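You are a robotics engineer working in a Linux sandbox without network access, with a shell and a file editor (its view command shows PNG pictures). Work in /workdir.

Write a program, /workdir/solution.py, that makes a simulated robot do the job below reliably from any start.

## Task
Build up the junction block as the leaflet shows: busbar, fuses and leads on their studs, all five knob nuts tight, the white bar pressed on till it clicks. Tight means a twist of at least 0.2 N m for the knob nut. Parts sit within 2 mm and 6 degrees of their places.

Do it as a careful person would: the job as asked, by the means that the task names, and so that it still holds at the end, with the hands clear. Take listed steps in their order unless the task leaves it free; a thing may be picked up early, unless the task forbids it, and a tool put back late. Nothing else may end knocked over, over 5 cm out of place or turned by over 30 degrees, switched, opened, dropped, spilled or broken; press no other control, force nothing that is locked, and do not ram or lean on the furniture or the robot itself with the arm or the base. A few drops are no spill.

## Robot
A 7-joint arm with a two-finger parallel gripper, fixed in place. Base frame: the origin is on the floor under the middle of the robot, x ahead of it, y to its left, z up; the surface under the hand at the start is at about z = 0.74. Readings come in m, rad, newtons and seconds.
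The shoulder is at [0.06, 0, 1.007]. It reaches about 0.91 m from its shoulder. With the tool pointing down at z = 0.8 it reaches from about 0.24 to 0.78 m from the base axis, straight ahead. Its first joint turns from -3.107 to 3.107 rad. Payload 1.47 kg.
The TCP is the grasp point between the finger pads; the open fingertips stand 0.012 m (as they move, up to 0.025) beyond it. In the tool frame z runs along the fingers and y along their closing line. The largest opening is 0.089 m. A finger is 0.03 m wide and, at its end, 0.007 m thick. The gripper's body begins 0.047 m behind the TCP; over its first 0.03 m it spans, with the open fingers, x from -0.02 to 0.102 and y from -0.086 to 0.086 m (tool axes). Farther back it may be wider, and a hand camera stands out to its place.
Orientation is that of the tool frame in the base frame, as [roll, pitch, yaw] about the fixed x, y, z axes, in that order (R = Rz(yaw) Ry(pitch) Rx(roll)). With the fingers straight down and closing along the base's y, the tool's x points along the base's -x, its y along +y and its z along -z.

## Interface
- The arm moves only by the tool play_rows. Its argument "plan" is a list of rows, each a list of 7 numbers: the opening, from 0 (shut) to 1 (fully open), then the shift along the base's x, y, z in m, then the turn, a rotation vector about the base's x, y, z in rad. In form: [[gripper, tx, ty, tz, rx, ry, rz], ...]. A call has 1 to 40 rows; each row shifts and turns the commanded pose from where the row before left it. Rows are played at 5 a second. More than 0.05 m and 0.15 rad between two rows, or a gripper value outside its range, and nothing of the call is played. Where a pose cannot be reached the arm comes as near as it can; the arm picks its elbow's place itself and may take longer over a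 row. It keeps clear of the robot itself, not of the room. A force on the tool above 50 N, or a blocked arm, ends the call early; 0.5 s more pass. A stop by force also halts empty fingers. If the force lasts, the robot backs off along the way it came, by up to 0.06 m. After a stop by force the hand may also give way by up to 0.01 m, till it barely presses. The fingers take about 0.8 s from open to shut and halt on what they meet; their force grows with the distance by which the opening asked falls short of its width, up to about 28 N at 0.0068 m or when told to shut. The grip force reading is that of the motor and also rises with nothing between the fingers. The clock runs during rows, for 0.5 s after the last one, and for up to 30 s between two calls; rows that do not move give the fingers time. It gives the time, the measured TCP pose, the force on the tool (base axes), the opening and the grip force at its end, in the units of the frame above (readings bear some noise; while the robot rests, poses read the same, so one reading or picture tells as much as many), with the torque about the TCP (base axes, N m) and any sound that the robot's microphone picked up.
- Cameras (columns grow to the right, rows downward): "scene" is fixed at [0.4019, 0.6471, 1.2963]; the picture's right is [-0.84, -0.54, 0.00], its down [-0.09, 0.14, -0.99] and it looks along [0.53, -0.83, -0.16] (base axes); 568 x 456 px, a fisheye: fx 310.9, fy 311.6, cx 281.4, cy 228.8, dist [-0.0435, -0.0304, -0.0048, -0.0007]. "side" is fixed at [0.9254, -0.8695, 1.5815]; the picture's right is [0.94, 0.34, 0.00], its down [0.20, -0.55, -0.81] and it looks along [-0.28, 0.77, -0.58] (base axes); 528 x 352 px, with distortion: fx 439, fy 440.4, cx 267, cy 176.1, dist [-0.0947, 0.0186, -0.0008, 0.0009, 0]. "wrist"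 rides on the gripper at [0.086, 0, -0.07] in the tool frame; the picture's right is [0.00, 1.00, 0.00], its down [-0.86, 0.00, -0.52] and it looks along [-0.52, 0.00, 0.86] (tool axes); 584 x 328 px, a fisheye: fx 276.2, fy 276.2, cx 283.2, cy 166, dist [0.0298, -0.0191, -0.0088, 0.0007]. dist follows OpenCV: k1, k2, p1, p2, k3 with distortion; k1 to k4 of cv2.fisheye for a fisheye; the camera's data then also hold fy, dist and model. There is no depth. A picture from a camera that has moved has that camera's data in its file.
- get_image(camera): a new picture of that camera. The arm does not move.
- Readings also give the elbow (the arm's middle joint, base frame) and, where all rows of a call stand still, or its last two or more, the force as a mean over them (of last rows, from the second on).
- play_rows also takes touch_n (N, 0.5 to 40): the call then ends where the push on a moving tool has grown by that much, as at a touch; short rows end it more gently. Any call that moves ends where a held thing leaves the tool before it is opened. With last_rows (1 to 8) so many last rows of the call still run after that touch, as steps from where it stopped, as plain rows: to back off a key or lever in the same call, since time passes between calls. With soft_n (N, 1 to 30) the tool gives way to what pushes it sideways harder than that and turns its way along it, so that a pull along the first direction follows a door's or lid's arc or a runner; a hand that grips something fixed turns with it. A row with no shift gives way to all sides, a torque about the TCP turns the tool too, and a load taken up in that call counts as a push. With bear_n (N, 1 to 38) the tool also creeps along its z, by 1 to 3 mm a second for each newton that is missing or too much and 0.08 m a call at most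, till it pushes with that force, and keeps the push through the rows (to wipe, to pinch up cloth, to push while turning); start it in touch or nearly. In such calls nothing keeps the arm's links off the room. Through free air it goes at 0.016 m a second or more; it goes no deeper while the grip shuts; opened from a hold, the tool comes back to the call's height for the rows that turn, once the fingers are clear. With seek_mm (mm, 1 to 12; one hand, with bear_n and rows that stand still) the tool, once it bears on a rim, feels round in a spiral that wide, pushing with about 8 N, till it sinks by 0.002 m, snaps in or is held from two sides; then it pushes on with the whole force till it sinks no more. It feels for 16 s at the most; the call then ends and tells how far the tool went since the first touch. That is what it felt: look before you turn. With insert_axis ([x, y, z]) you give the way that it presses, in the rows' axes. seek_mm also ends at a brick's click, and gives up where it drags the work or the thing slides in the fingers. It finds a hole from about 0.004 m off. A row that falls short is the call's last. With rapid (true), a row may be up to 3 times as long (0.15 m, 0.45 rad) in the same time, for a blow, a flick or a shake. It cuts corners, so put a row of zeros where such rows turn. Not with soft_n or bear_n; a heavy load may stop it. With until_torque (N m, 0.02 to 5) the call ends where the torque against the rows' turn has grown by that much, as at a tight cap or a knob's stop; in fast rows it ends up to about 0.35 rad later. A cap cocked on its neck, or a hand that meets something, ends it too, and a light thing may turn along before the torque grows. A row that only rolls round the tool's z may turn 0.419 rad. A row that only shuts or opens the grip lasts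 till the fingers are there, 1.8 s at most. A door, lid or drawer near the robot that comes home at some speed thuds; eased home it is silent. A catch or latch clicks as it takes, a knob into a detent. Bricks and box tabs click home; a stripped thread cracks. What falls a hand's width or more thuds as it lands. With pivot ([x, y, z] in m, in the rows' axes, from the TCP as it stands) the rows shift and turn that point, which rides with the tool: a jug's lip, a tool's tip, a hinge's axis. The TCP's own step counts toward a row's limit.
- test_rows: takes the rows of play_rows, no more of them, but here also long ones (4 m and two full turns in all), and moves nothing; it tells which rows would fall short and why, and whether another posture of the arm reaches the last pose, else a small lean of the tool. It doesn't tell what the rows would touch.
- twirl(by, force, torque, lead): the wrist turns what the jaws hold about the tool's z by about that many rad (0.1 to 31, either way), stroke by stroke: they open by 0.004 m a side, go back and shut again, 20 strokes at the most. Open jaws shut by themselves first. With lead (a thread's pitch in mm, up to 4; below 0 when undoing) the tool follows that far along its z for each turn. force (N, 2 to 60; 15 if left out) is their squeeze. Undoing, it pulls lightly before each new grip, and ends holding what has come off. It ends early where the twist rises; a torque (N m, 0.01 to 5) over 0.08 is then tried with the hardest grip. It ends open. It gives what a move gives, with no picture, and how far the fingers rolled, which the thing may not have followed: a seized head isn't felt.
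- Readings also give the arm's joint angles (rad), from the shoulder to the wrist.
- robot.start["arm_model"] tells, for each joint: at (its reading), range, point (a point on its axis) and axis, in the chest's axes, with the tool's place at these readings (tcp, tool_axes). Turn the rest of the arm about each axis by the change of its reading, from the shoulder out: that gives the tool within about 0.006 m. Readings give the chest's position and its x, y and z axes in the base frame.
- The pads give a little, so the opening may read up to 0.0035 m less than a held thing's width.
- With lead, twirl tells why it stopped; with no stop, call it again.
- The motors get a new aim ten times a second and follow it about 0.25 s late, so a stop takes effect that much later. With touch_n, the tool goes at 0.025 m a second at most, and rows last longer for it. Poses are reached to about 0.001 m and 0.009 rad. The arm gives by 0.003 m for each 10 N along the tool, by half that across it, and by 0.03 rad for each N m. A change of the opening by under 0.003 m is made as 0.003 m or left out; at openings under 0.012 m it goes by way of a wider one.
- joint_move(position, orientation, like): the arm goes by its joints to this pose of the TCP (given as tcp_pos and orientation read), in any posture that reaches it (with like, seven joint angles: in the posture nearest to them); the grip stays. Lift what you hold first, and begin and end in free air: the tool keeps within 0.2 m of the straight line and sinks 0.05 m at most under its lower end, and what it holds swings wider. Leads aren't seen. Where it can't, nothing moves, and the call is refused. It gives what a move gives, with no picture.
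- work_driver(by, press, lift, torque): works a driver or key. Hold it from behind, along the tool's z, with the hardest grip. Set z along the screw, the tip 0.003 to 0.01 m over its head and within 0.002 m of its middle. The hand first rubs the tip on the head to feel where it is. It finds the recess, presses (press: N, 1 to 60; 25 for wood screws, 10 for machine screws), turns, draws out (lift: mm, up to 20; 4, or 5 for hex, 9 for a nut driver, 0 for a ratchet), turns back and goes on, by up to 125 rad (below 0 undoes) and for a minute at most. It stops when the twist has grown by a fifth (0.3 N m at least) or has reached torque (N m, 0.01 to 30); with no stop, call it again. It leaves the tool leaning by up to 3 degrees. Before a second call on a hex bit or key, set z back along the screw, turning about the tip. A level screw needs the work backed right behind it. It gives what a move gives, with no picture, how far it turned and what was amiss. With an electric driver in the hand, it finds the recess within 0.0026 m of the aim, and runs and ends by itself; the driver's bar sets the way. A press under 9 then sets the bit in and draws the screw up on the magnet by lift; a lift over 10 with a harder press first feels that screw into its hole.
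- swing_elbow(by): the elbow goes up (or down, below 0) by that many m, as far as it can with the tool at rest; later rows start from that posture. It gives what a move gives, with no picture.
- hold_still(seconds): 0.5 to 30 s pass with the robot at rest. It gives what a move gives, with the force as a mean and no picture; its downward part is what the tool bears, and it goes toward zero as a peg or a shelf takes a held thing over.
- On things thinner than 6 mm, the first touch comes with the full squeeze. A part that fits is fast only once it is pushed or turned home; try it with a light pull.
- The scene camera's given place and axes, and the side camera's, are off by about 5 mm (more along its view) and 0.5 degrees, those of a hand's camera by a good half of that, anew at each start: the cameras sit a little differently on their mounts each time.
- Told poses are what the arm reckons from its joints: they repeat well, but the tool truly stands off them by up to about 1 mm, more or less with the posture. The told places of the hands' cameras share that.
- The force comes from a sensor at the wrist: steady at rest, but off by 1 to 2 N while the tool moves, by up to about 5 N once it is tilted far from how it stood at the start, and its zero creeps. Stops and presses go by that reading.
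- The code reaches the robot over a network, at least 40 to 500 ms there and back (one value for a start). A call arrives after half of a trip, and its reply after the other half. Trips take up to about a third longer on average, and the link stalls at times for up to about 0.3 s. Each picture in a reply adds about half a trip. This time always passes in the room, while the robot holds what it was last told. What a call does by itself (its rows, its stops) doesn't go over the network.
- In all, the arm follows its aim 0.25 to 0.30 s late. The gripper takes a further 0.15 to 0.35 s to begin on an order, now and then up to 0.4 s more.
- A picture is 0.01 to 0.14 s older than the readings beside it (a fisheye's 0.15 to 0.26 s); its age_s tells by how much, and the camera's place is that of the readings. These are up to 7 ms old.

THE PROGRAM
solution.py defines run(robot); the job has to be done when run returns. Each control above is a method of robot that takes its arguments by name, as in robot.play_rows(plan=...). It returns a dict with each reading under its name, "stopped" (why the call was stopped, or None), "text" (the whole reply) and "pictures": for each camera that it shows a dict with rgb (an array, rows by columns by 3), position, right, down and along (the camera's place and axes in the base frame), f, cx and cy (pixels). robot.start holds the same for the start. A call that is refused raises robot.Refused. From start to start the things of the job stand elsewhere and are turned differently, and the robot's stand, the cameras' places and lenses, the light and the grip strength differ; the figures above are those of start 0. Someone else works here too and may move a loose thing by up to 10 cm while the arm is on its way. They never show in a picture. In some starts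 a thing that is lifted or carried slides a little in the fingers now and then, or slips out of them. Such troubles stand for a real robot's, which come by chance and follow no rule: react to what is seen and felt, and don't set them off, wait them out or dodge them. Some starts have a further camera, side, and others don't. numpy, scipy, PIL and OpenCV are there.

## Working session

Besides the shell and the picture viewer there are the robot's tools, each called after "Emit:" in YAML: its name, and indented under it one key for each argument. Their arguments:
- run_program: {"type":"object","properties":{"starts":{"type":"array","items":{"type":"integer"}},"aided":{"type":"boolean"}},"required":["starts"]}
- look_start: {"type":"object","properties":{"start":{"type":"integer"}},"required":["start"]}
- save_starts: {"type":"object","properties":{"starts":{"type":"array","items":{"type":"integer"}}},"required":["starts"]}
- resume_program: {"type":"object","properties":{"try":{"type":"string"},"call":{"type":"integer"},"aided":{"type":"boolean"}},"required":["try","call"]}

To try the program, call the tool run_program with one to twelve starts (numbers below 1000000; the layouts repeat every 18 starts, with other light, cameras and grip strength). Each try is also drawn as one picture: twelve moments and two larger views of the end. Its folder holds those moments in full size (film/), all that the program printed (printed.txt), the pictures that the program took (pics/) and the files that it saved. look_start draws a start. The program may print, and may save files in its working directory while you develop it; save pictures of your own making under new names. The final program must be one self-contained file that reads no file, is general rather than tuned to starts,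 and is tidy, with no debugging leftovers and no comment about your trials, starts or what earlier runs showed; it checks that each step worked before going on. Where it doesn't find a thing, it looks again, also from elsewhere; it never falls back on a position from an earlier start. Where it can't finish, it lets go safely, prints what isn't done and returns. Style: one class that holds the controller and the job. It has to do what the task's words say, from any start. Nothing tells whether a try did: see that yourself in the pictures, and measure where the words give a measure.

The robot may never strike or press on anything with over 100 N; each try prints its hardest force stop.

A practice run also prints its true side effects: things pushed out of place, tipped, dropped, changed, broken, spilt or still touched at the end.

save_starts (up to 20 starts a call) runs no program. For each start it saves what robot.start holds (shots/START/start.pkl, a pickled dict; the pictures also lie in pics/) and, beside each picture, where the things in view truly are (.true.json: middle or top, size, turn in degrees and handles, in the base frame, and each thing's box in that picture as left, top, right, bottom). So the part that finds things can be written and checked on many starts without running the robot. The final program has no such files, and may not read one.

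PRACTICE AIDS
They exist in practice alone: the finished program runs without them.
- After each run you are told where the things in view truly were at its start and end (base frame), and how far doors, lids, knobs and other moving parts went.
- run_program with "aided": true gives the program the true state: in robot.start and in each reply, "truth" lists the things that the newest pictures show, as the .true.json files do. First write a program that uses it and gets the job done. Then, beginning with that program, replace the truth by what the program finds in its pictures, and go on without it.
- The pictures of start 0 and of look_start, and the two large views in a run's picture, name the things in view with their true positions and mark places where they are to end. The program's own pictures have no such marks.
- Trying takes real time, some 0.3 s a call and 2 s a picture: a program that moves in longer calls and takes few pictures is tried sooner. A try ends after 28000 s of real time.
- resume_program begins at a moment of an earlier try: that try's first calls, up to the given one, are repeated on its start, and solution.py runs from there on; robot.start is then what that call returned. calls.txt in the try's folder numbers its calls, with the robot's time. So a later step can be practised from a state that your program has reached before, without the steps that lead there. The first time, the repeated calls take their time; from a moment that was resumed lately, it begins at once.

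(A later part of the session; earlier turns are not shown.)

```bash
cd /workdir && cut -c1-260 runs/009_start6/trace.txt
```

```text
#44 t=88 identify busbar at [ 545.2 -252.8  758.9] yaw 84 tilt 0.0 sup 0.70 right 0.85 news 0.73 [(0, 2.54), (0, 2.46), (0, 2.55), (0, 2.46), (0, 1.98), (0, 2.34), (0, 2.54), (0, 2.47)]
#47 t=92 hover [ 0.33 -0.44  0.  ] sup 0.70 right 0.86 cost 0.3 state [ -0.48 547.09 780.2    1.95   0.     0.  ] q7 -2.058
#50 t=97 gripped short 0.0 F=[0.1 0.2 0.3] Tz=0.00 w=20.1 
#52 t=98 inspect [-0.5 -0.3 -0.1 | [ 0.  -0.4 -0.1]] 0.53 [-0.1 -0.5 -1.4 | [-0.   0.5 -0.3]] 0.64 w=20.1
#52 t=98 slipped [-0.5 -0.3 -0.1 | [ 0.  -0.4 -0.1]] 0.53 [-0.1 -0.5 -1.4 | [-0.   0.5 -0.3]] 0.64 w=20.1
#55 t=106 inspect [-0.3 0.8 -0.2 | [ 0.  -0.2  0. ]] 0.40 [-0.7 0.9 1.2 | [-0.1 -0.6  0.1]] 0.59 w=20.1
#55 t=106 slipped [-0.3 0.8 -0.2 | [ 0.  -0.2  0. ]] 0.40 [-0.7 0.9 1.2 | [-0.1 -0.6  0.1]] 0.59 w=20.1
#57 t=108 thread short 7.3 block [0.1  0.08] sup 0.38 off [-0.22  0.99  7.32] F=[ 0.   0.7 -1. ] Tz=0.00 w=20.1
#59 t=110 inspect [0.5 -0.1 0.4 | [-0.   0.8 -0.1]] 0.69 [0.3 -0.1 0.8 | [ 0.   0.5 -0.1]] 0.71 w=20.1
#61 t=113 thread short 1.8 block [0.26 0.01] sup 0.39 off [-0.19  0.47  1.84] F=[0.  0.5 0.2] Tz=0.02 w=20.1
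#64 t=116 seated busbar [0.3 0.1 -0.0 | [0. 0. 0.]] sup 0.82 right 0.87
#70 t=125 identify blue fuse at [ 460.1 -511.2  747.8] yaw 133 tilt 0.6 sup 0.69 right 0.84 news 0.83 [(0, 2.27), (0, 2.46), (0, 2.27), (0, 2.45), (0, 2.26), (0, 2.46), (0, 2.28), (0, 2.44)]
#73 t=128 hover [ 0.24  0.08 -0.  ] sup 0.60 right 0.75 cost 0.0 state [ -0.91 649.15 771.34   0.08   0.     0.  ] q7 -0.316
#76 t=133 gripped short 0.0 F=[-0.1  0.4  0.2] Tz=0.00 w=19.2 
#78 t=134 inspect [0.4 0.3 0.2 | [-0.   0.3  0. ]] 0.46 [-0.2 0.4 1.1 | [ 0.  -0.3 -0.1]] 0.52 w=19.2
#81 t=139 inspect [-0.6 -0.1 -0.0 | [ 0.  -0.2 -0.1]] 0.54 [-1.1 -0.1 0.5 | [ 0.2 -0.5 -0.2]] 0.56 w=18.9
#83 t=143 thread short 1.9 block [-0.79  0.16] sup 0.45 off [ 1.07 -0.18  1.85] F=[-0.3  0.3  0.3] Tz=0.01 w=18.9
#86 t=146 seated blue fuse [-1.9 -0.3 -0.0 | [0.  0.  0.3]] sup 0.53 right 0.88
#86 PRINT blue fuse: it does not sit in its place
#94 t=156 identify blue fuse at [569.2 -55.9 787.8] yaw -180 tilt 0.8 sup 0.60 right 0.90 news 0.65 [(0, 2.37), (0, 2.41), (0, 2.33), (0, 2.4), (0, 2.36), (0, 2.39), (0, 2.34), (0, 2.39)]
#97 t=161 hover [ 0.27 -0.15 -0.  ] sup 0.55 right 0.86 cost 2.6 state [ -0.11 512.25 811.28   0.11   0.     0.  ] q7 -0.192
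#100 t=166 gripped short 0.0 F=[ 0.1  0.3 -0.1] Tz=0.00 w=18.9 
#102 t=168 inspect [-0.9 0.3 -0.2 | [ 0.   0.  -0.1]] 0.47 [-1.0 0.3 -0.1 | [ 0.2  0.  -0.3]] 0.48 w=18.9
#105 t=169 inspect [0.1 0.2 -0.0 | [ 0.  -0.1 -0. ]] 0.52 [0.7 0.2 -0.6 | [ 0.2  0.2 -0.2]] 0.54 w=18.9
#107 t=172 thread short 13.6 block [-0.86 -0.19] sup 0.45 off [ 0.63  0.16 13.62] F=[ 0.1 -0.2 -0.3] Tz=0.00 w=18.9
#109 t=173 inspect [-0.1 -0.4 -0.0 | [ 0. -0. -0.]] 0.49 [-0.2 -0.4 0.1 | [ 0.2 -0.1 -0. ]] 0.50 w=18.9
#111 t=175 thread short 14.1 block [-0.7   0.19] sup 0.48 off [ 0.35  0.34 14.13] F=[ 0.   0.2 -0.2] Tz=0.01 w=18.9
#113 t=177 inspect [0.0 0.2 -0.0 | [ 0.   0.1 -0. ]] 0.50 [0.3 0.2 -0.3 | [ 0.2  0.2 -0.1]] 0.50 w=18.9
#115 t=179 thread short 14.7 block [-0.64  0.19] sup 0.47 off [ 0.21  0.24 14.74] F=[-0.3 -0.1  0. ] Tz=0.01 w=18.9
#117 t=180 inspect [-0.0 0.0 -0.1 | [ 0.  -0.1 -0. ]] 0.49 [0.3 -0.0 -0.4 | [ 0.2  0.1 -0.1]] 0.49 w=18.9
#119 t=184 thread short 1.4 block [-0.78  0.05] sup 0.44 off [ 0.97 -0.    1.41] F=[-0.1  0.   0.4] Tz=0.01 w=18.9
#122 t=187 seated blue fuse [-1.1 -0.3 0.0 | [0.  0.  0.3]] sup 0.61 right 0.88
#128 t=194 identify yellow fuse at [ 353.6 -177.4  747.4] yaw 169 tilt 0.3 sup 0.68 right 0.85 news 0.81 [(0, 2.28), (0, 2.44), (0, 2.26), (0, 2.44), (0, 2.28), (0, 2.44), (0, 2.28), (0, 2.44)]
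#131 t=199 hover [ 0.08 -0.11 -0.  ] sup 0.72 right 0.82 cost 0.2 state [ -0.54 343.03 770.9    0.35   0.     0.  ] q7 -0.278
#134 t=204 gripped short 0.0 F=[ 0.1 -0.  -0. ] Tz=0.01 w=18.9 
#136 t=206 inspect [-1.0 0.3 -0.2 | [ 0.  -0.1 -0.1]] 0.59 [-1.2 0.3 -0.0 | [-0.  -0.3 -0.2]] 0.59 w=18.9
#139 t=210 inspect [-0.2 -0.2 0.0 | [ 0.  -0.  -0.1]] 0.59 [-0.5 -0.1 0.3 | [ 0.1 -0.2 -0.1]] 0.59 w=18.9
#141 t=213 thread short 1.1 block [-0.06  0.01] sup 0.49 off [0.12 0.34 1.06] F=[0.1 0.  0.2] Tz=0.01 w=18.9
#144 t=216 seated yellow fuse [-0.1 0.2 -0.0 | [0.  0.  0.1]] sup 0.75 right 0.93
#150 t=224 identify blue lead at [462.7 334.3 745.9] yaw 174 tilt 0.0 sup 0.46 right 0.83 news 0.76 [(0, 2.25), (0, 2.19), (0, 2.25), (1, 2.15), (0, 2.29), (0, 2.2), (0, 1.48), (12, 1.47)]
#153 t=229 hover [ 1.    0.51 -0.  ] sup 0.65 right 0.75 cost 0.4 state [  0.72 510.25 766.4    2.32   0.     0.  ] q7 -2.145
#156 t=234 gripped short 0.0 F=[ 0.2  0.  -0.3] Tz=0.00 w=12.8 
#158 t=236 inspect [0.5 -0.2 0.1 | [ 0.   0.4 -0.3]] 0.53 [0.9 -0.2 -0.6 | [ 0.   0.8 -0.3]] 0.53 w=12.8
#161 t=242 inspect [-0.3 0.3 -0.2 | [-0.  -0.7  0. ]] 0.46 [-0.9 0.2 0.9 | [-0.  -1.4  0. ]] 0.44 w=12.8
#163 t=246 thread short 1.4 block [ 0.1  -0.07] sup 0.32 off [0.11 0.46 1.26] F=[ 0.3  0.2 -0.1] Tz=0.00 w=12.8
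#166 t=249 seated blue lead [-1.0 0.2 -0.0 | [0.  0.  0.1]] sup 0.60 right 0.80
#172 t=257 identify yellow lead at [405.3 154.6 745.9] yaw -116 tilt 0.0 sup 0.57 right 0.83 news 0.77 [(0, 2.4), (0, 2.34), (0, 2.4), (0, 2.35), (0, 2.23), (2, 2.23), (0, 1.4), (6, 1.39)]
#175 t=262 hover [0.03 0.97 0.  ] sup 0.16 right 0.02 cost 2.4 state [  0.39 363.98 766.4   -2.41   0.     0.  ] q7 2.396
#175 PRINT yellow lead: it is no longer where it was
#183 t=271 identify yellow lead at [392.3 134.7 742.7] yaw 66 tilt 3.8 sup 0.26 right 0.44 news 0.07 [(0, 1.1), (1, 1.01), (0, 1.1), (1, 1.03), (0, 0.7), (0, 0.5), (0, 0.62), (3, 1.62)]
#189 t=280 identify yellow lead at [367.7  79.5 746.7] yaw -116 tilt 0.7 sup 0.57 right 0.85 news 0.78 [(0, 2.25), (0, 2.34), (0, 2.26), (2, 2.04), (0, 2.25), (5, 2.11), (0, 1.6), (5, 1.47)]
#192 t=288 hover [0.36 0.9  0.  ] sup 0.54 right 0.68 cost 1.7 state [  0.27 321.7  767.26  -2.29   0.     0.  ] q7 2.199
#192 PRINT yellow lead: it is no longer where it was
#200 t=297 identify yellow lead at [368.2  80.2 746.8] yaw -116 tilt 0.3 sup 0.57 right 0.83 news 0.77 [(0, 2.3), (0, 2.31), (0, 2.14), (0, 2.18), (0, 2.12), (14, 1.94), (0, 1.37), (8, 1.39)]
#203 t=303 hover [-0.25  0.29 -0.  ] sup 0.61 right 0.81 cost 0.5 state [  0.21 306.42 767.39  -2.23   0.     0.  ] q7 2.133
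#206 t=308 gripped short 0.0 F=[-0.3  0.1  0.2] Tz=0.00 w=12.8 
#208 t=309 inspect [-0.2 0.4 -0.1 | [-0.  -0.1 -0.1]] 0.52 [0.3 0.4 -1.0 | [-0.   0.3 -0.1]] 0.55 w=12.8
#211 t=315 inspect [-0.1 -0.2 -0.1 | [ 0.  -0.5  0. ]] 0.47 [-1.5 -0.1 0.6 | [ 0.1 -0.6  0. ]] 0.55 w=12.8
#213 t=318 thread short 1.6 block [0.06 0.6 ] sup 0.29 off [0.31 0.09 1.48] F=[-0.2  0.4 -0.3] Tz=0.00 w=12.8
#216 t=321 seated yellow lead [-0.8 0.9 0.0 | [ 0.  -0.   0.3]] sup 0.62 right 0.77
#222 t=330 identify red lead at [497.9 439.  745.9] yaw -171 tilt 0.0 sup 0.47 right 0.82 news 0.77 [(0, 2.28), (0, 2.23), (0, 1.88), (3, 1.86), (0, 1.74), (15, 2.13), (0, 1.36), (17, 1.49)]
#225 t=335 hover [ 0.63  0.79 -0.  ] sup 0.63 right 0.83 cost 0.4 state [  0.83 584.87 766.4    2.46   0.     0.  ] q7 -2.051
#228 t=340 gripped short 0.0 F=[-0.   0.2 -0.1] Tz=-0.01 w=12.8 
#230 t=342 inspect [-0.3 -0.1 -0.2 | [ 0.  -0.3 -0. ]] 0.46 [0.1 -0.1 -1.6 | [ 0.1 -0.7 -0.1]] 0.48 w=12.8
#233 t=349 inspect [-0.7 0.4 -0.2 | [ 0.   0.  -0.1]] 0.50 [-0.4 0.4 -1.2 | [ 0.1  0.1 -0.2]] 0.51 w=12.8
#235 t=351 thread short 11.9 block [-0.22  0.18] sup 0.45 off [ 0.46 -0.16 11.8 ] F=[-0.1  0.3 -1.2] Tz=0.02 w=12.8
#237 t=352 inspect [-0.1 0.1 -0.1 | [ 0.  -0.2 -0. ]] 0.55 [0.2 0.1 -1.0 | [ 0.1 -0.2 -0. ]] 0.53 w=12.8
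#239 t=356 thread short 0.7 block [-0.29  0.13] sup 0.48 off [ 0.24 -0.6   0.4 ] F=[-0.2  0.  -0.1] Tz=0.01 w=12.8
#242 t=359 seated red lead [0.1 0.4 0.0 | [ 0.  -0.   0.1]] sup 0.67 right 0.89
#248 t=368 identify nut at [653.  -65.5 753.2] yaw -0 tilt 0.0 sup 0.29 right 0.98 news 0.97 [(0, 2.26), (1, 2.25), (89, 1.83), (90, 1.81), (89, 1.8), (87, 1.74), (70, 1.81), (64, 1.78)]
#251 t=373 hover [-0.88  0.39  0.  ] sup 0.25 right 0.98 cost 0.3 state [ -0.11 596.58 780.7    0.63   0.     0.  ] q7 -0.525
#254 t=378 gripped short 0.0 F=[-0.2 -0.2  0. ] Tz=0.01 w=26.9 
#256 t=380 inspect [-0.3 0.0 -0.2 | [-0.  -0.2  0. ]] 0.27 [1.8 0.1 -2.4 | [0.  0.5 0. ]] 0.39 w=26.9
#256 t=380 slipped [-0.3 0.0 -0.2 | [-0.  -0.2  0. ]] 0.27 [1.8 0.1 -2.4 | [0.  0.5 0. ]] 0.39 w=26.9
#259 t=385 down short 22.4 F=[-0.2  0.4 -0.8] Tz=0.01 w=26.9 [ -0.1  623.54 794.7    0.25  -0.     0.01]
#263 t=390 down short 17.1 F=[-0.5 -0.3 -0.5] Tz=-0.03 w=26.9 [ -0.1  623.48 789.4    0.5   -0.01   0.01]
#267 t=396 down short 16.5 F=[-0.2  0.6 -0.1] Tz=0.01 w=26.4 [ -0.1  623.35 788.8    0.     0.     0.01]
#271 t=403 down short 9.7 F=[-0.4  0.3  0.6] Tz=0.01 w=26.4 [ -0.1  623.81 782.     0.75  -0.01   0.01]
#279 t=413 identify nut at [681.3 -63.  753.2] yaw 0 tilt 0.0 sup 0.35 right 0.95 news 0.91 [(0, 2.3), (0, 2.27), (90, 1.71), (92, 1.77), (90, 1.72), (94, 1.68), (90, 1.82), (94, 1.82)]
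#282 t=417 hover [-0.21 -0.61  0.  ] sup 0.42 right 0.94 cost 0.0 state [ -0.1  624.53 780.7    1.67   0.     0.  ] q7 -1.491
#285 t=422 gripped short 0.0 F=[-0.1  0.4  0. ] Tz=0.01 w=26.9 
#287 t=424 inspect [-0.0 -0.2 -0.1 | [ 0.  -0.3 -0. ]] 0.30 [1.9 -0.3 -1.9 | [ 0.2  0.7 -0.1]] 0.40 w=26.9
#287 t=424 slipped [-0.0 -0.2 -0.1 | [ 0.  -0.3 -0. ]] 0.30 [0.5 -0.3 -0.7 | [ 0.  -0.9 -0. ]] 0.43 w=26.9
#290 t=428 inspect [0.5 -0.2 0.2 | [ 0.   0.3 -0. ]] 0.46 [1.4 -0.2 -0.6 | [ 0.2  1.6 -0.1]] 0.49 w=26.9
#292 t=430 thread short 8.5 block [ 0.14 -0.48] sup 0.33 off [ 0.45 -0.09  8.53] F=[-0.3 -0.1  0.4] Tz=0.01 w=26.9
#293 t=434 stroke 0 True [ 1.54  0.92 48.3 ] F=[-1.8  2.   2.6] Tz=0.03 w=26.9  []
#298 t=444 stroke 1 True [ 0.54 -0.08 45.7 ] F=[-0.1  0.2  3. ] Tz=0.04 w=26.9  []
#303 t=454 stroke 2 True [ 0.14 -0.48 44.3 ] F=[ 0.2 -1.1  3. ] Tz=0.02 w=27.2  []
#308 t=464 stroke 3 True [ 0.24 -0.48 42.9 ] F=[-0.7 -2.2  0.4] Tz=0.01 w=26.4  []
#313 t=474 stroke 4 True [ 0.74  0.12 42.  ] F=[3.6 0.6 0. ] Tz=0.04 w=26.9  []
#318 t=484 stroke 5 True [ 0.54 -0.38 40.3 ] F=[-0.4 -1.6  0. ] Tz=0.04 w=26.9  []
#323 t=493 stroke 6 True [ 0.24 -0.28 39.6 ] F=[-0.3 -1.4  2.4] Tz=0.00 w=26.4  []
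#324 t=518 !! twirl the twist at the wrist rose to the torque asked for [] [0.5957, 0.0543, 0.8226] 0.0393
#324 t=518 twirl [ 0.64  0.02 39.1 ] F=[-0.1  0.1  0.1] Tz=0.01 w=39.3 the twist at the wrist rose to the torque asked for ['fingers rolled: 3.142', 'strokes: 3']
#326 t=520 seated nut [0.2 1.1 -0.0 | [ 0.  -0.   0.5]] sup 0.38 right 0.92
#332 t=527 identify nut at [ 629.  -159.7  753.2] yaw 0 tilt 0.0 sup 0.35 right 0.96 news 0.93 [(0, 2.31), (1, 2.31), (89, 1.8), (89, 1.85), (70, 1.78), (65, 1.83), (89, 1.74), (88, 1.64)]
#335 t=530 hover [-0.65 -0.47  0.  ] sup 0.34 right 0.95 cost 0.0 state [ -0.27 590.98 780.7   -0.25   0.     0.  ] q7 0.22
#338 t=535 gripped short 0.0 F=[0.1 0.3 0.1] Tz=0.01 w=26.4 
#340 t=536 inspect [-0.4 0.1 -0.2 | [ 0. -0.  0.]] 0.31 [1.7 0.2 -2.2 | [-0.3  1.2  0.1]] 0.41 w=26.4
#340 t=536 slipped [-0.4 0.1 -0.2 | [ 0. -0.  0.]] 0.31 [1.5 0.2 -2.0 | [-0.2  1.2  0.1]] 0.43 w=26.4
#342 t=540 !! play_rows stopped in row 9: the held thing left the tool; the commanded pose is now the measured one [] [0.6228, -0.1045, 0.8548] 0.0
#342 PRINT nut: a move ended early (stopped in row 9: the held thing left the tool; the commanded pose is now the measured one)
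#350 t=550 identify nut at [ 626.5 -118.7  753.2] yaw -0 tilt 0.0 sup 0.36 right 0.98 news 0.95 [(0, 2.33), (1, 2.29), (70, 1.84), (64, 1.87), (70, 1.84), (67, 1.72), (89, 1.91), (99, 1.76)]
#353 t=554 hover [-0.42 -0.28  0.  ] sup 0.42 right 0.96 cost 0.0 state [ -0.21 578.85 780.7    1.78   0.     0.  ] q7 -1.665
#356 t=559 gripped short 0.0 F=[ 0.2  0.4 -0. ] Tz=0.02 w=27.2 
#358 t=560 inspect [0.1 -0.1 -0.1 | [-0.  -0.2 -0. ]] 0.32 [2.2 -0.4 -2.2 | [ 0.   0.8 -0.1]] 0.46 w=27.2
#358 t=560 slipped [0.1 -0.1 -0.1 | [-0.  -0.2 -0. ]] 0.32 [2.2 -0.4 -2.2 | [ 0.   0.8 -0.1]] 0.46 w=27.2
#361 t=567 down short 8.1 F=[0.2 0.6 0.4] Tz=0.01 w=27.2 [ -0.24 624.45 780.7    1.    -0.01   0.01]
#369 t=577 identify nut at [ 665.8 -150.5  753.2] yaw -0 tilt 0.0 sup 0.34 right 0.96 news 0.94 [(0, 2.3), (0, 2.27), (90, 1.82), (93, 1.9), (70, 1.79), (62, 1.88), (70, 1.73), (68, 1.82)]
#372 t=580 hover [-0.3   0.38  0.  ] sup 0.31 right 0.96 cost 0.0 state [ -0.24 624.27 780.7   -0.28   0.     0.  ] q7 0.215
#375 t=585 gripped short 0.0 F=[0.2 0.3 0.1] Tz=0.02 w=26.4 
#377 t=586 inspect [-0.2 0.1 -0.2 | [ 0.  -0.2  0. ]] 0.32 [1.9 0.2 -2.3 | [-0.1  1.   0.1]] 0.41 w=26.4
#377 t=586 slipped [-0.2 0.1 -0.2 | [ 0.  -0.2  0. ]] 0.32 [1.9 0.2 -2.3 | [-0.1  1.   0.1]] 0.41 w=26.4
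#380 t=592 down short 8.1 F=[0.  0.3 0.4] Tz=0.01 w=26.4 [ -0.24 623.45 780.5   -0.25   0.     0.02]
#388 t=602 identify nut at [ 666.1 -148.9  755. ] yaw 1 tilt 1.0 sup 0.44 right 0.94 news 0.89 [(0, 2.28), (0, 2.3), (89, 1.79), (89, 1.82), (90, 1.78), (92, 1.85), (70, 1.7), (63, 1.86)]
#391 t=605 hover [-0.17 -0.42  0.  ] sup 0.42 right 0.94 cost 0.0 state [ -0.24 624.11 782.54  -1.33   0.     0.  ] q7 1.176
#394 t=610 gripped short 0.0 F=[-0.2  0.  -0.1] Tz=0.01 w=26.4 
#396 t=612 inspect [0.6 0.1 0.0 | [0.  0.2 0. ]] 0.35 [1.0 0.1 -0.3 | [0.1 0.  0. ]] 0.34 w=26.4
#396 t=612 slipped [0.6 0.1 0.0 | [0.  0.2 0. ]] 0.35 [1.0 0.1 -0.3 | [-0.1 -0.6  0. ]] 0.38 w=26.4
#398 t=615 !! play_rows stopped in row 5: the held thing left the tool; the commanded pose is now the measured one [] [0.6597, -0.1295, 0.8558] 0.0
#398 PRINT nut: a move ended early (stopped in row 5: the held thing left the tool; the commanded pose is now the measured one)
#406 t=624 identify nut at [ 638.6 -115.   751.7] yaw 90 tilt 70.5 sup 0.06 right 0.04 news -0.90 [(70, -27164707.09), (78, -28171213.17), (70, -28084395.37), (71, -27263042.99), (179, -29050657.99), (176, -29056270.15), (70, -27928169.93), (71, -27290200.76)]
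#412 t=636 identify nut at [ 708.8 -180.6  753.2] yaw 0 tilt 180.0 sup 0.40 right 0.91 news 0.81 [(179, 2.31), (178, 2.26), (70, 1.44), (67, 1.44), (70, 1.42), (67, 1.35), (70, 1.39), (67, 1.38)]
#415 t=640 hover [-0.12 -0.75  0.  ] sup 0.36 right 0.90 cost 1.6 state [ -0.24 673.53 777.35   1.55  -0.52   0.01] q7 -1.199
#417 PRINT nut: a finger met something on the way down
#425 t=658 identify nut at [ 708.4 -180.6  753.1] yaw -0 tilt 180.0 sup 0.39 right 0.90 news 0.79 [(179, 2.28), (178, 2.25), (70, 1.38), (68, 1.37), (70, 1.36), (68, 1.36), (70, 1.35), (67, 1.34)]
#428 t=662 hover [ 0.18 -0.25  0.  ] sup 0.34 right 0.90 cost 1.6 state [ -0.3  668.71 777.35  -1.8    0.51  -0.12] q7 1.264
#431 t=667 gripped short 0.0 F=[-0.4  0.3  0.1] Tz=-0.02 w=16.8 
#433 t=669 inspect [-0.9 0.1 -0.2 | [-0.  -0.3 -0. ]] 0.27 [-0.4 0.2 -0.1 | [-0.3 -3.7 -0.1]] 0.38 w=16.8
#433 t=669 slipped [-0.9 0.1 -0.2 | [-0.  -0.3 -0. ]] 0.27 [-0.4 0.2 -0.1 | [-0.3 -3.7 -0.1]] 0.38 w=16.8
#436 t=678 down short 6.4 F=[ 0.2  0.1 -0.2] Tz=0.00 w=16.8 [ -0.83 623.98 772.3   -1.54  -1.08  -0.04]
#444 t=689 identify nut at [ 462.8 -477.9  752.9] yaw -138 tilt 90.0 sup 0.36 right 0.88 news 0.82 [(89, 2.24), (88, 2.22), (70, 1.93), (79, 2.01), (70, 1.86), (70, 1.8), (70, 1.8), (74, 1.74)]
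#447 t=694 hover [-0.01 -0.12  0.  ] sup 0.34 right 0.92 cost 2.0 state [ -0.9  626.11 770.9   -1.49   0.52   0.04] q7 0.972
#450 t=699 gripped short 0.0 F=[-0.5  0.2  0. ] Tz=-0.02 w=26.4 
#452 t=701 inspect [-0.0 0.1 -0.0 | [0. 0. 0.]] 0.24 [1.7 0.1 -2.3 | [0.  0.3 0. ]] 0.38 w=26.4
#452 t=701 slipped [-0.0 0.1 -0.0 | [0. 0. 0.]] 0.24 [1.7 0.1 -2.3 | [0.  0.3 0. ]] 0.38 w=26.4
#455 t=708 down short 10.6 F=[ 0.4  0.3 -0.1] Tz=-0.02 w=26.4 [ -0.84 624.17 772.3   -1.53  -1.04  -0.05]
#463 t=719 identify nut at [ 461.2 -477.6  753.2] yaw -0 tilt 0.0 sup 0.34 right 0.93 news 0.87 [(0, 2.27), (0, 2.26), (90, 1.74), (93, 1.8), (89, 1.75), (93, 1.84), (90, 1.73), (93, 1.82)]
#466 t=722 hover [-0.9 -0.   0. ] sup 0.38 right 0.92 cost 0.0 state [ -0.87 623.73 780.7    0.09   0.     0.  ] q7 -0.182
#469 t=727 gripped short 0.0 F=[ 0.2  0.1 -0.1] Tz=-0.01 w=26.4 
#471 t=728 inspect [0.2 0.1 -0.0 | [0. 0. 0.]] 0.28 [2.2 0.3 -2.1 | [-0.2  1.2  0.1]] 0.40 w=26.4
#471 t=728 slipped [0.2 0.1 -0.0 | [0. 0. 0.]] 0.28 [2.2 0.3 -2.1 | [-0.2  1.2  0.1]] 0.40 w=26.4
#474 t=733 down short 8.0 F=[-0.1  0.2  0.3] Tz=0.00 w=26.4 [ -0.87 623.25 780.7    0.     0.     0.02]
#482 t=743 identify nut at [ 461.1 -477.3  753.2] yaw 0 tilt 0.0 sup 0.36 right 0.93 news 0.86 [(0, 2.28), (0, 2.27), (90, 1.76), (90, 1.7), (89, 1.78), (92, 1.86), (70, 1.73), (74, 1.88)]
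#485 t=747 hover [-0.35 -0.6   0.  ] sup 0.37 right 0.93 cost 0.0 state [ -0.87 623.44 780.7    1.13   0.     0.  ] q7 -1.141
#488 t=752 gripped short 0.0 F=[-0.  -0.1 -0. ] Tz=0.00 w=26.9 
#490 t=753 inspect [-0.1 -0.0 -0.2 | [ 0.  -0.2 -0. ]] 0.34 [1.8 0.0 -2.1 | [-0.1  0.9 -0. ]] 0.46 w=26.9
#490 t=753 slipped [-0.1 -0.0 -0.2 | [ 0.  -0.2 -0. ]] 0.34 [1.6 0.0 -2.0 | [-0.1  0.9 -0. ]] 0.49 w=26.9
#493 t=759 down short 8.0 F=[-0.4 -0.3  0.2] Tz=0.00 w=26.9 [ -0.87 623.89 780.8    0.5   -0.01   0.02]
#501 t=769 identify nut at [ 461.5 -478.5  753.2] yaw 0 tilt 0.0 sup 0.34 right 0.93 news 0.87 [(0, 2.27), (0, 2.26), (90, 1.73), (91, 1.8), (89, 1.73), (90, 1.71), (70, 1.69), (68, 1.88)]
#504 t=773 hover [-0.36 -0.04  0.  ] sup 0.34 right 0.93 cost 0.0 state [ -0.87 624.66 780.7    1.4    0.     0.  ] q7 -1.384
#507 t=778 gripped short 0.0 F=[-0.4  0.2 -0.1] Tz=0.00 w=26.9 
#509 t=780 inspect [0.4 0.0 -0.1 | [ 0.  -0.3  0. ]] 0.37 [2.2 0.0 -1.9 | [-0.   0.7 -0. ]] 0.47 w=26.9
#509 t=780 slipped [0.4 0.0 -0.1 | [ 0.  -0.3  0. ]] 0.37 [1.3 0.1 -1.2 | [-0.1 -0.3  0. ]] 0.49 w=26.9
#512 t=785 inspect [1.4 -0.3 0.4 | [-0.  -0.2 -0. ]] 0.45 [-0.2 -0.4 1.6 | [ 0.4  6.  -0.1]] 0.39 w=26.4
#515 t=792 down short 7.7 F=[-0.1 -0.3  0.2] Tz=0.00 w=26.4 [  0.45 519.31 781.6    1.26   0.01  -0.  ]
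#523 t=801 identify nut at [525.5 229.4 753.2] yaw -0 tilt 0.0 sup 0.38 right 0.93 news 0.86 [(0, 2.31), (0, 2.31), (90, 1.78), (93, 1.87), (89, 1.78), (94, 1.87), (90, 1.75), (91, 1.76)]
#526 t=804 hover [-0.54  0.68  0.  ] sup 0.40 right 0.93 cost 0.0 state [  0.46 518.98 780.7   -0.2    0.     0.  ] q7 0.305
#529 t=809 gripped short 0.0 F=[-0.3  0.  -0.1] Tz=0.00 w=26.9 
#531 t=811 inspect [-0.2 -0.1 -0.2 | [-0.  -0.2  0. ]] 0.36 [1.9 -0.2 -2.2 | [ 0.1  1.  -0. ]] 0.48 w=26.9
#531 t=811 slipped [-0.2 -0.1 -0.2 | [-0.  -0.2  0. ]] 0.36 [1.7 -0.2 -2.0 | [ 0.  1. -0.]] 0.48 w=26.9
#534 t=816 down short 7.8 F=[-0.4  0.1  0.2] Tz=0.00 w=26.9 [  0.46 518.62 780.5   -0.     0.     0.02]
#542 t=826 identify nut at [525.1 229.2 753.2] yaw 0 tilt 0.0 sup 0.38 right 0.92 news 0.85 [(0, 2.3), (0, 2.3), (89, 1.74), (92, 1.84), (90, 1.8), (92, 1.88), (90, 1.78), (93, 1.81)]
#545 t=830 hover [ 0.39 -0.11  0.  ] sup 0.37 right 0.93 cost 0.0 state [  0.46 518.53 780.7    1.11   0.     0.  ] q7 -0.915
#548 t=835 gripped short 0.0 F=[-0.3  0.3 -0.2] Tz=-0.01 w=26.9 
#550 t=836 inspect [0.2 -0.1 -0.2 | [-0.  -0.3 -0. ]] 0.40 [1.9 -0.2 -1.8 | [ 0.1  0.8 -0.1]] 0.50 w=26.9
#550 t=836 slipped [0.2 -0.1 -0.2 | [-0.  -0.3 -0. ]] 0.40 [1.8 -0.2 -1.7 | [ 0.1  0.8 -0.1]] 0.50 w=26.9
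#553 t=842 down short 7.9 F=[-0.6  0.1  0.3] Tz=0.00 w=26.9 [  0.46 518.54 780.9    0.5   -0.01   0.01]
#555 PRINT Stopped: nut: a finger met something on the way down. Not done: nut, nut, nut, nut, bar
cpu 97.197783884 table 739.4 mount [-1.7 0.2 1.4 | [ 0.2 -0.1 -0.1]] block [595.3 -0.7 739.4 | [0.  0.  0.2]]
```

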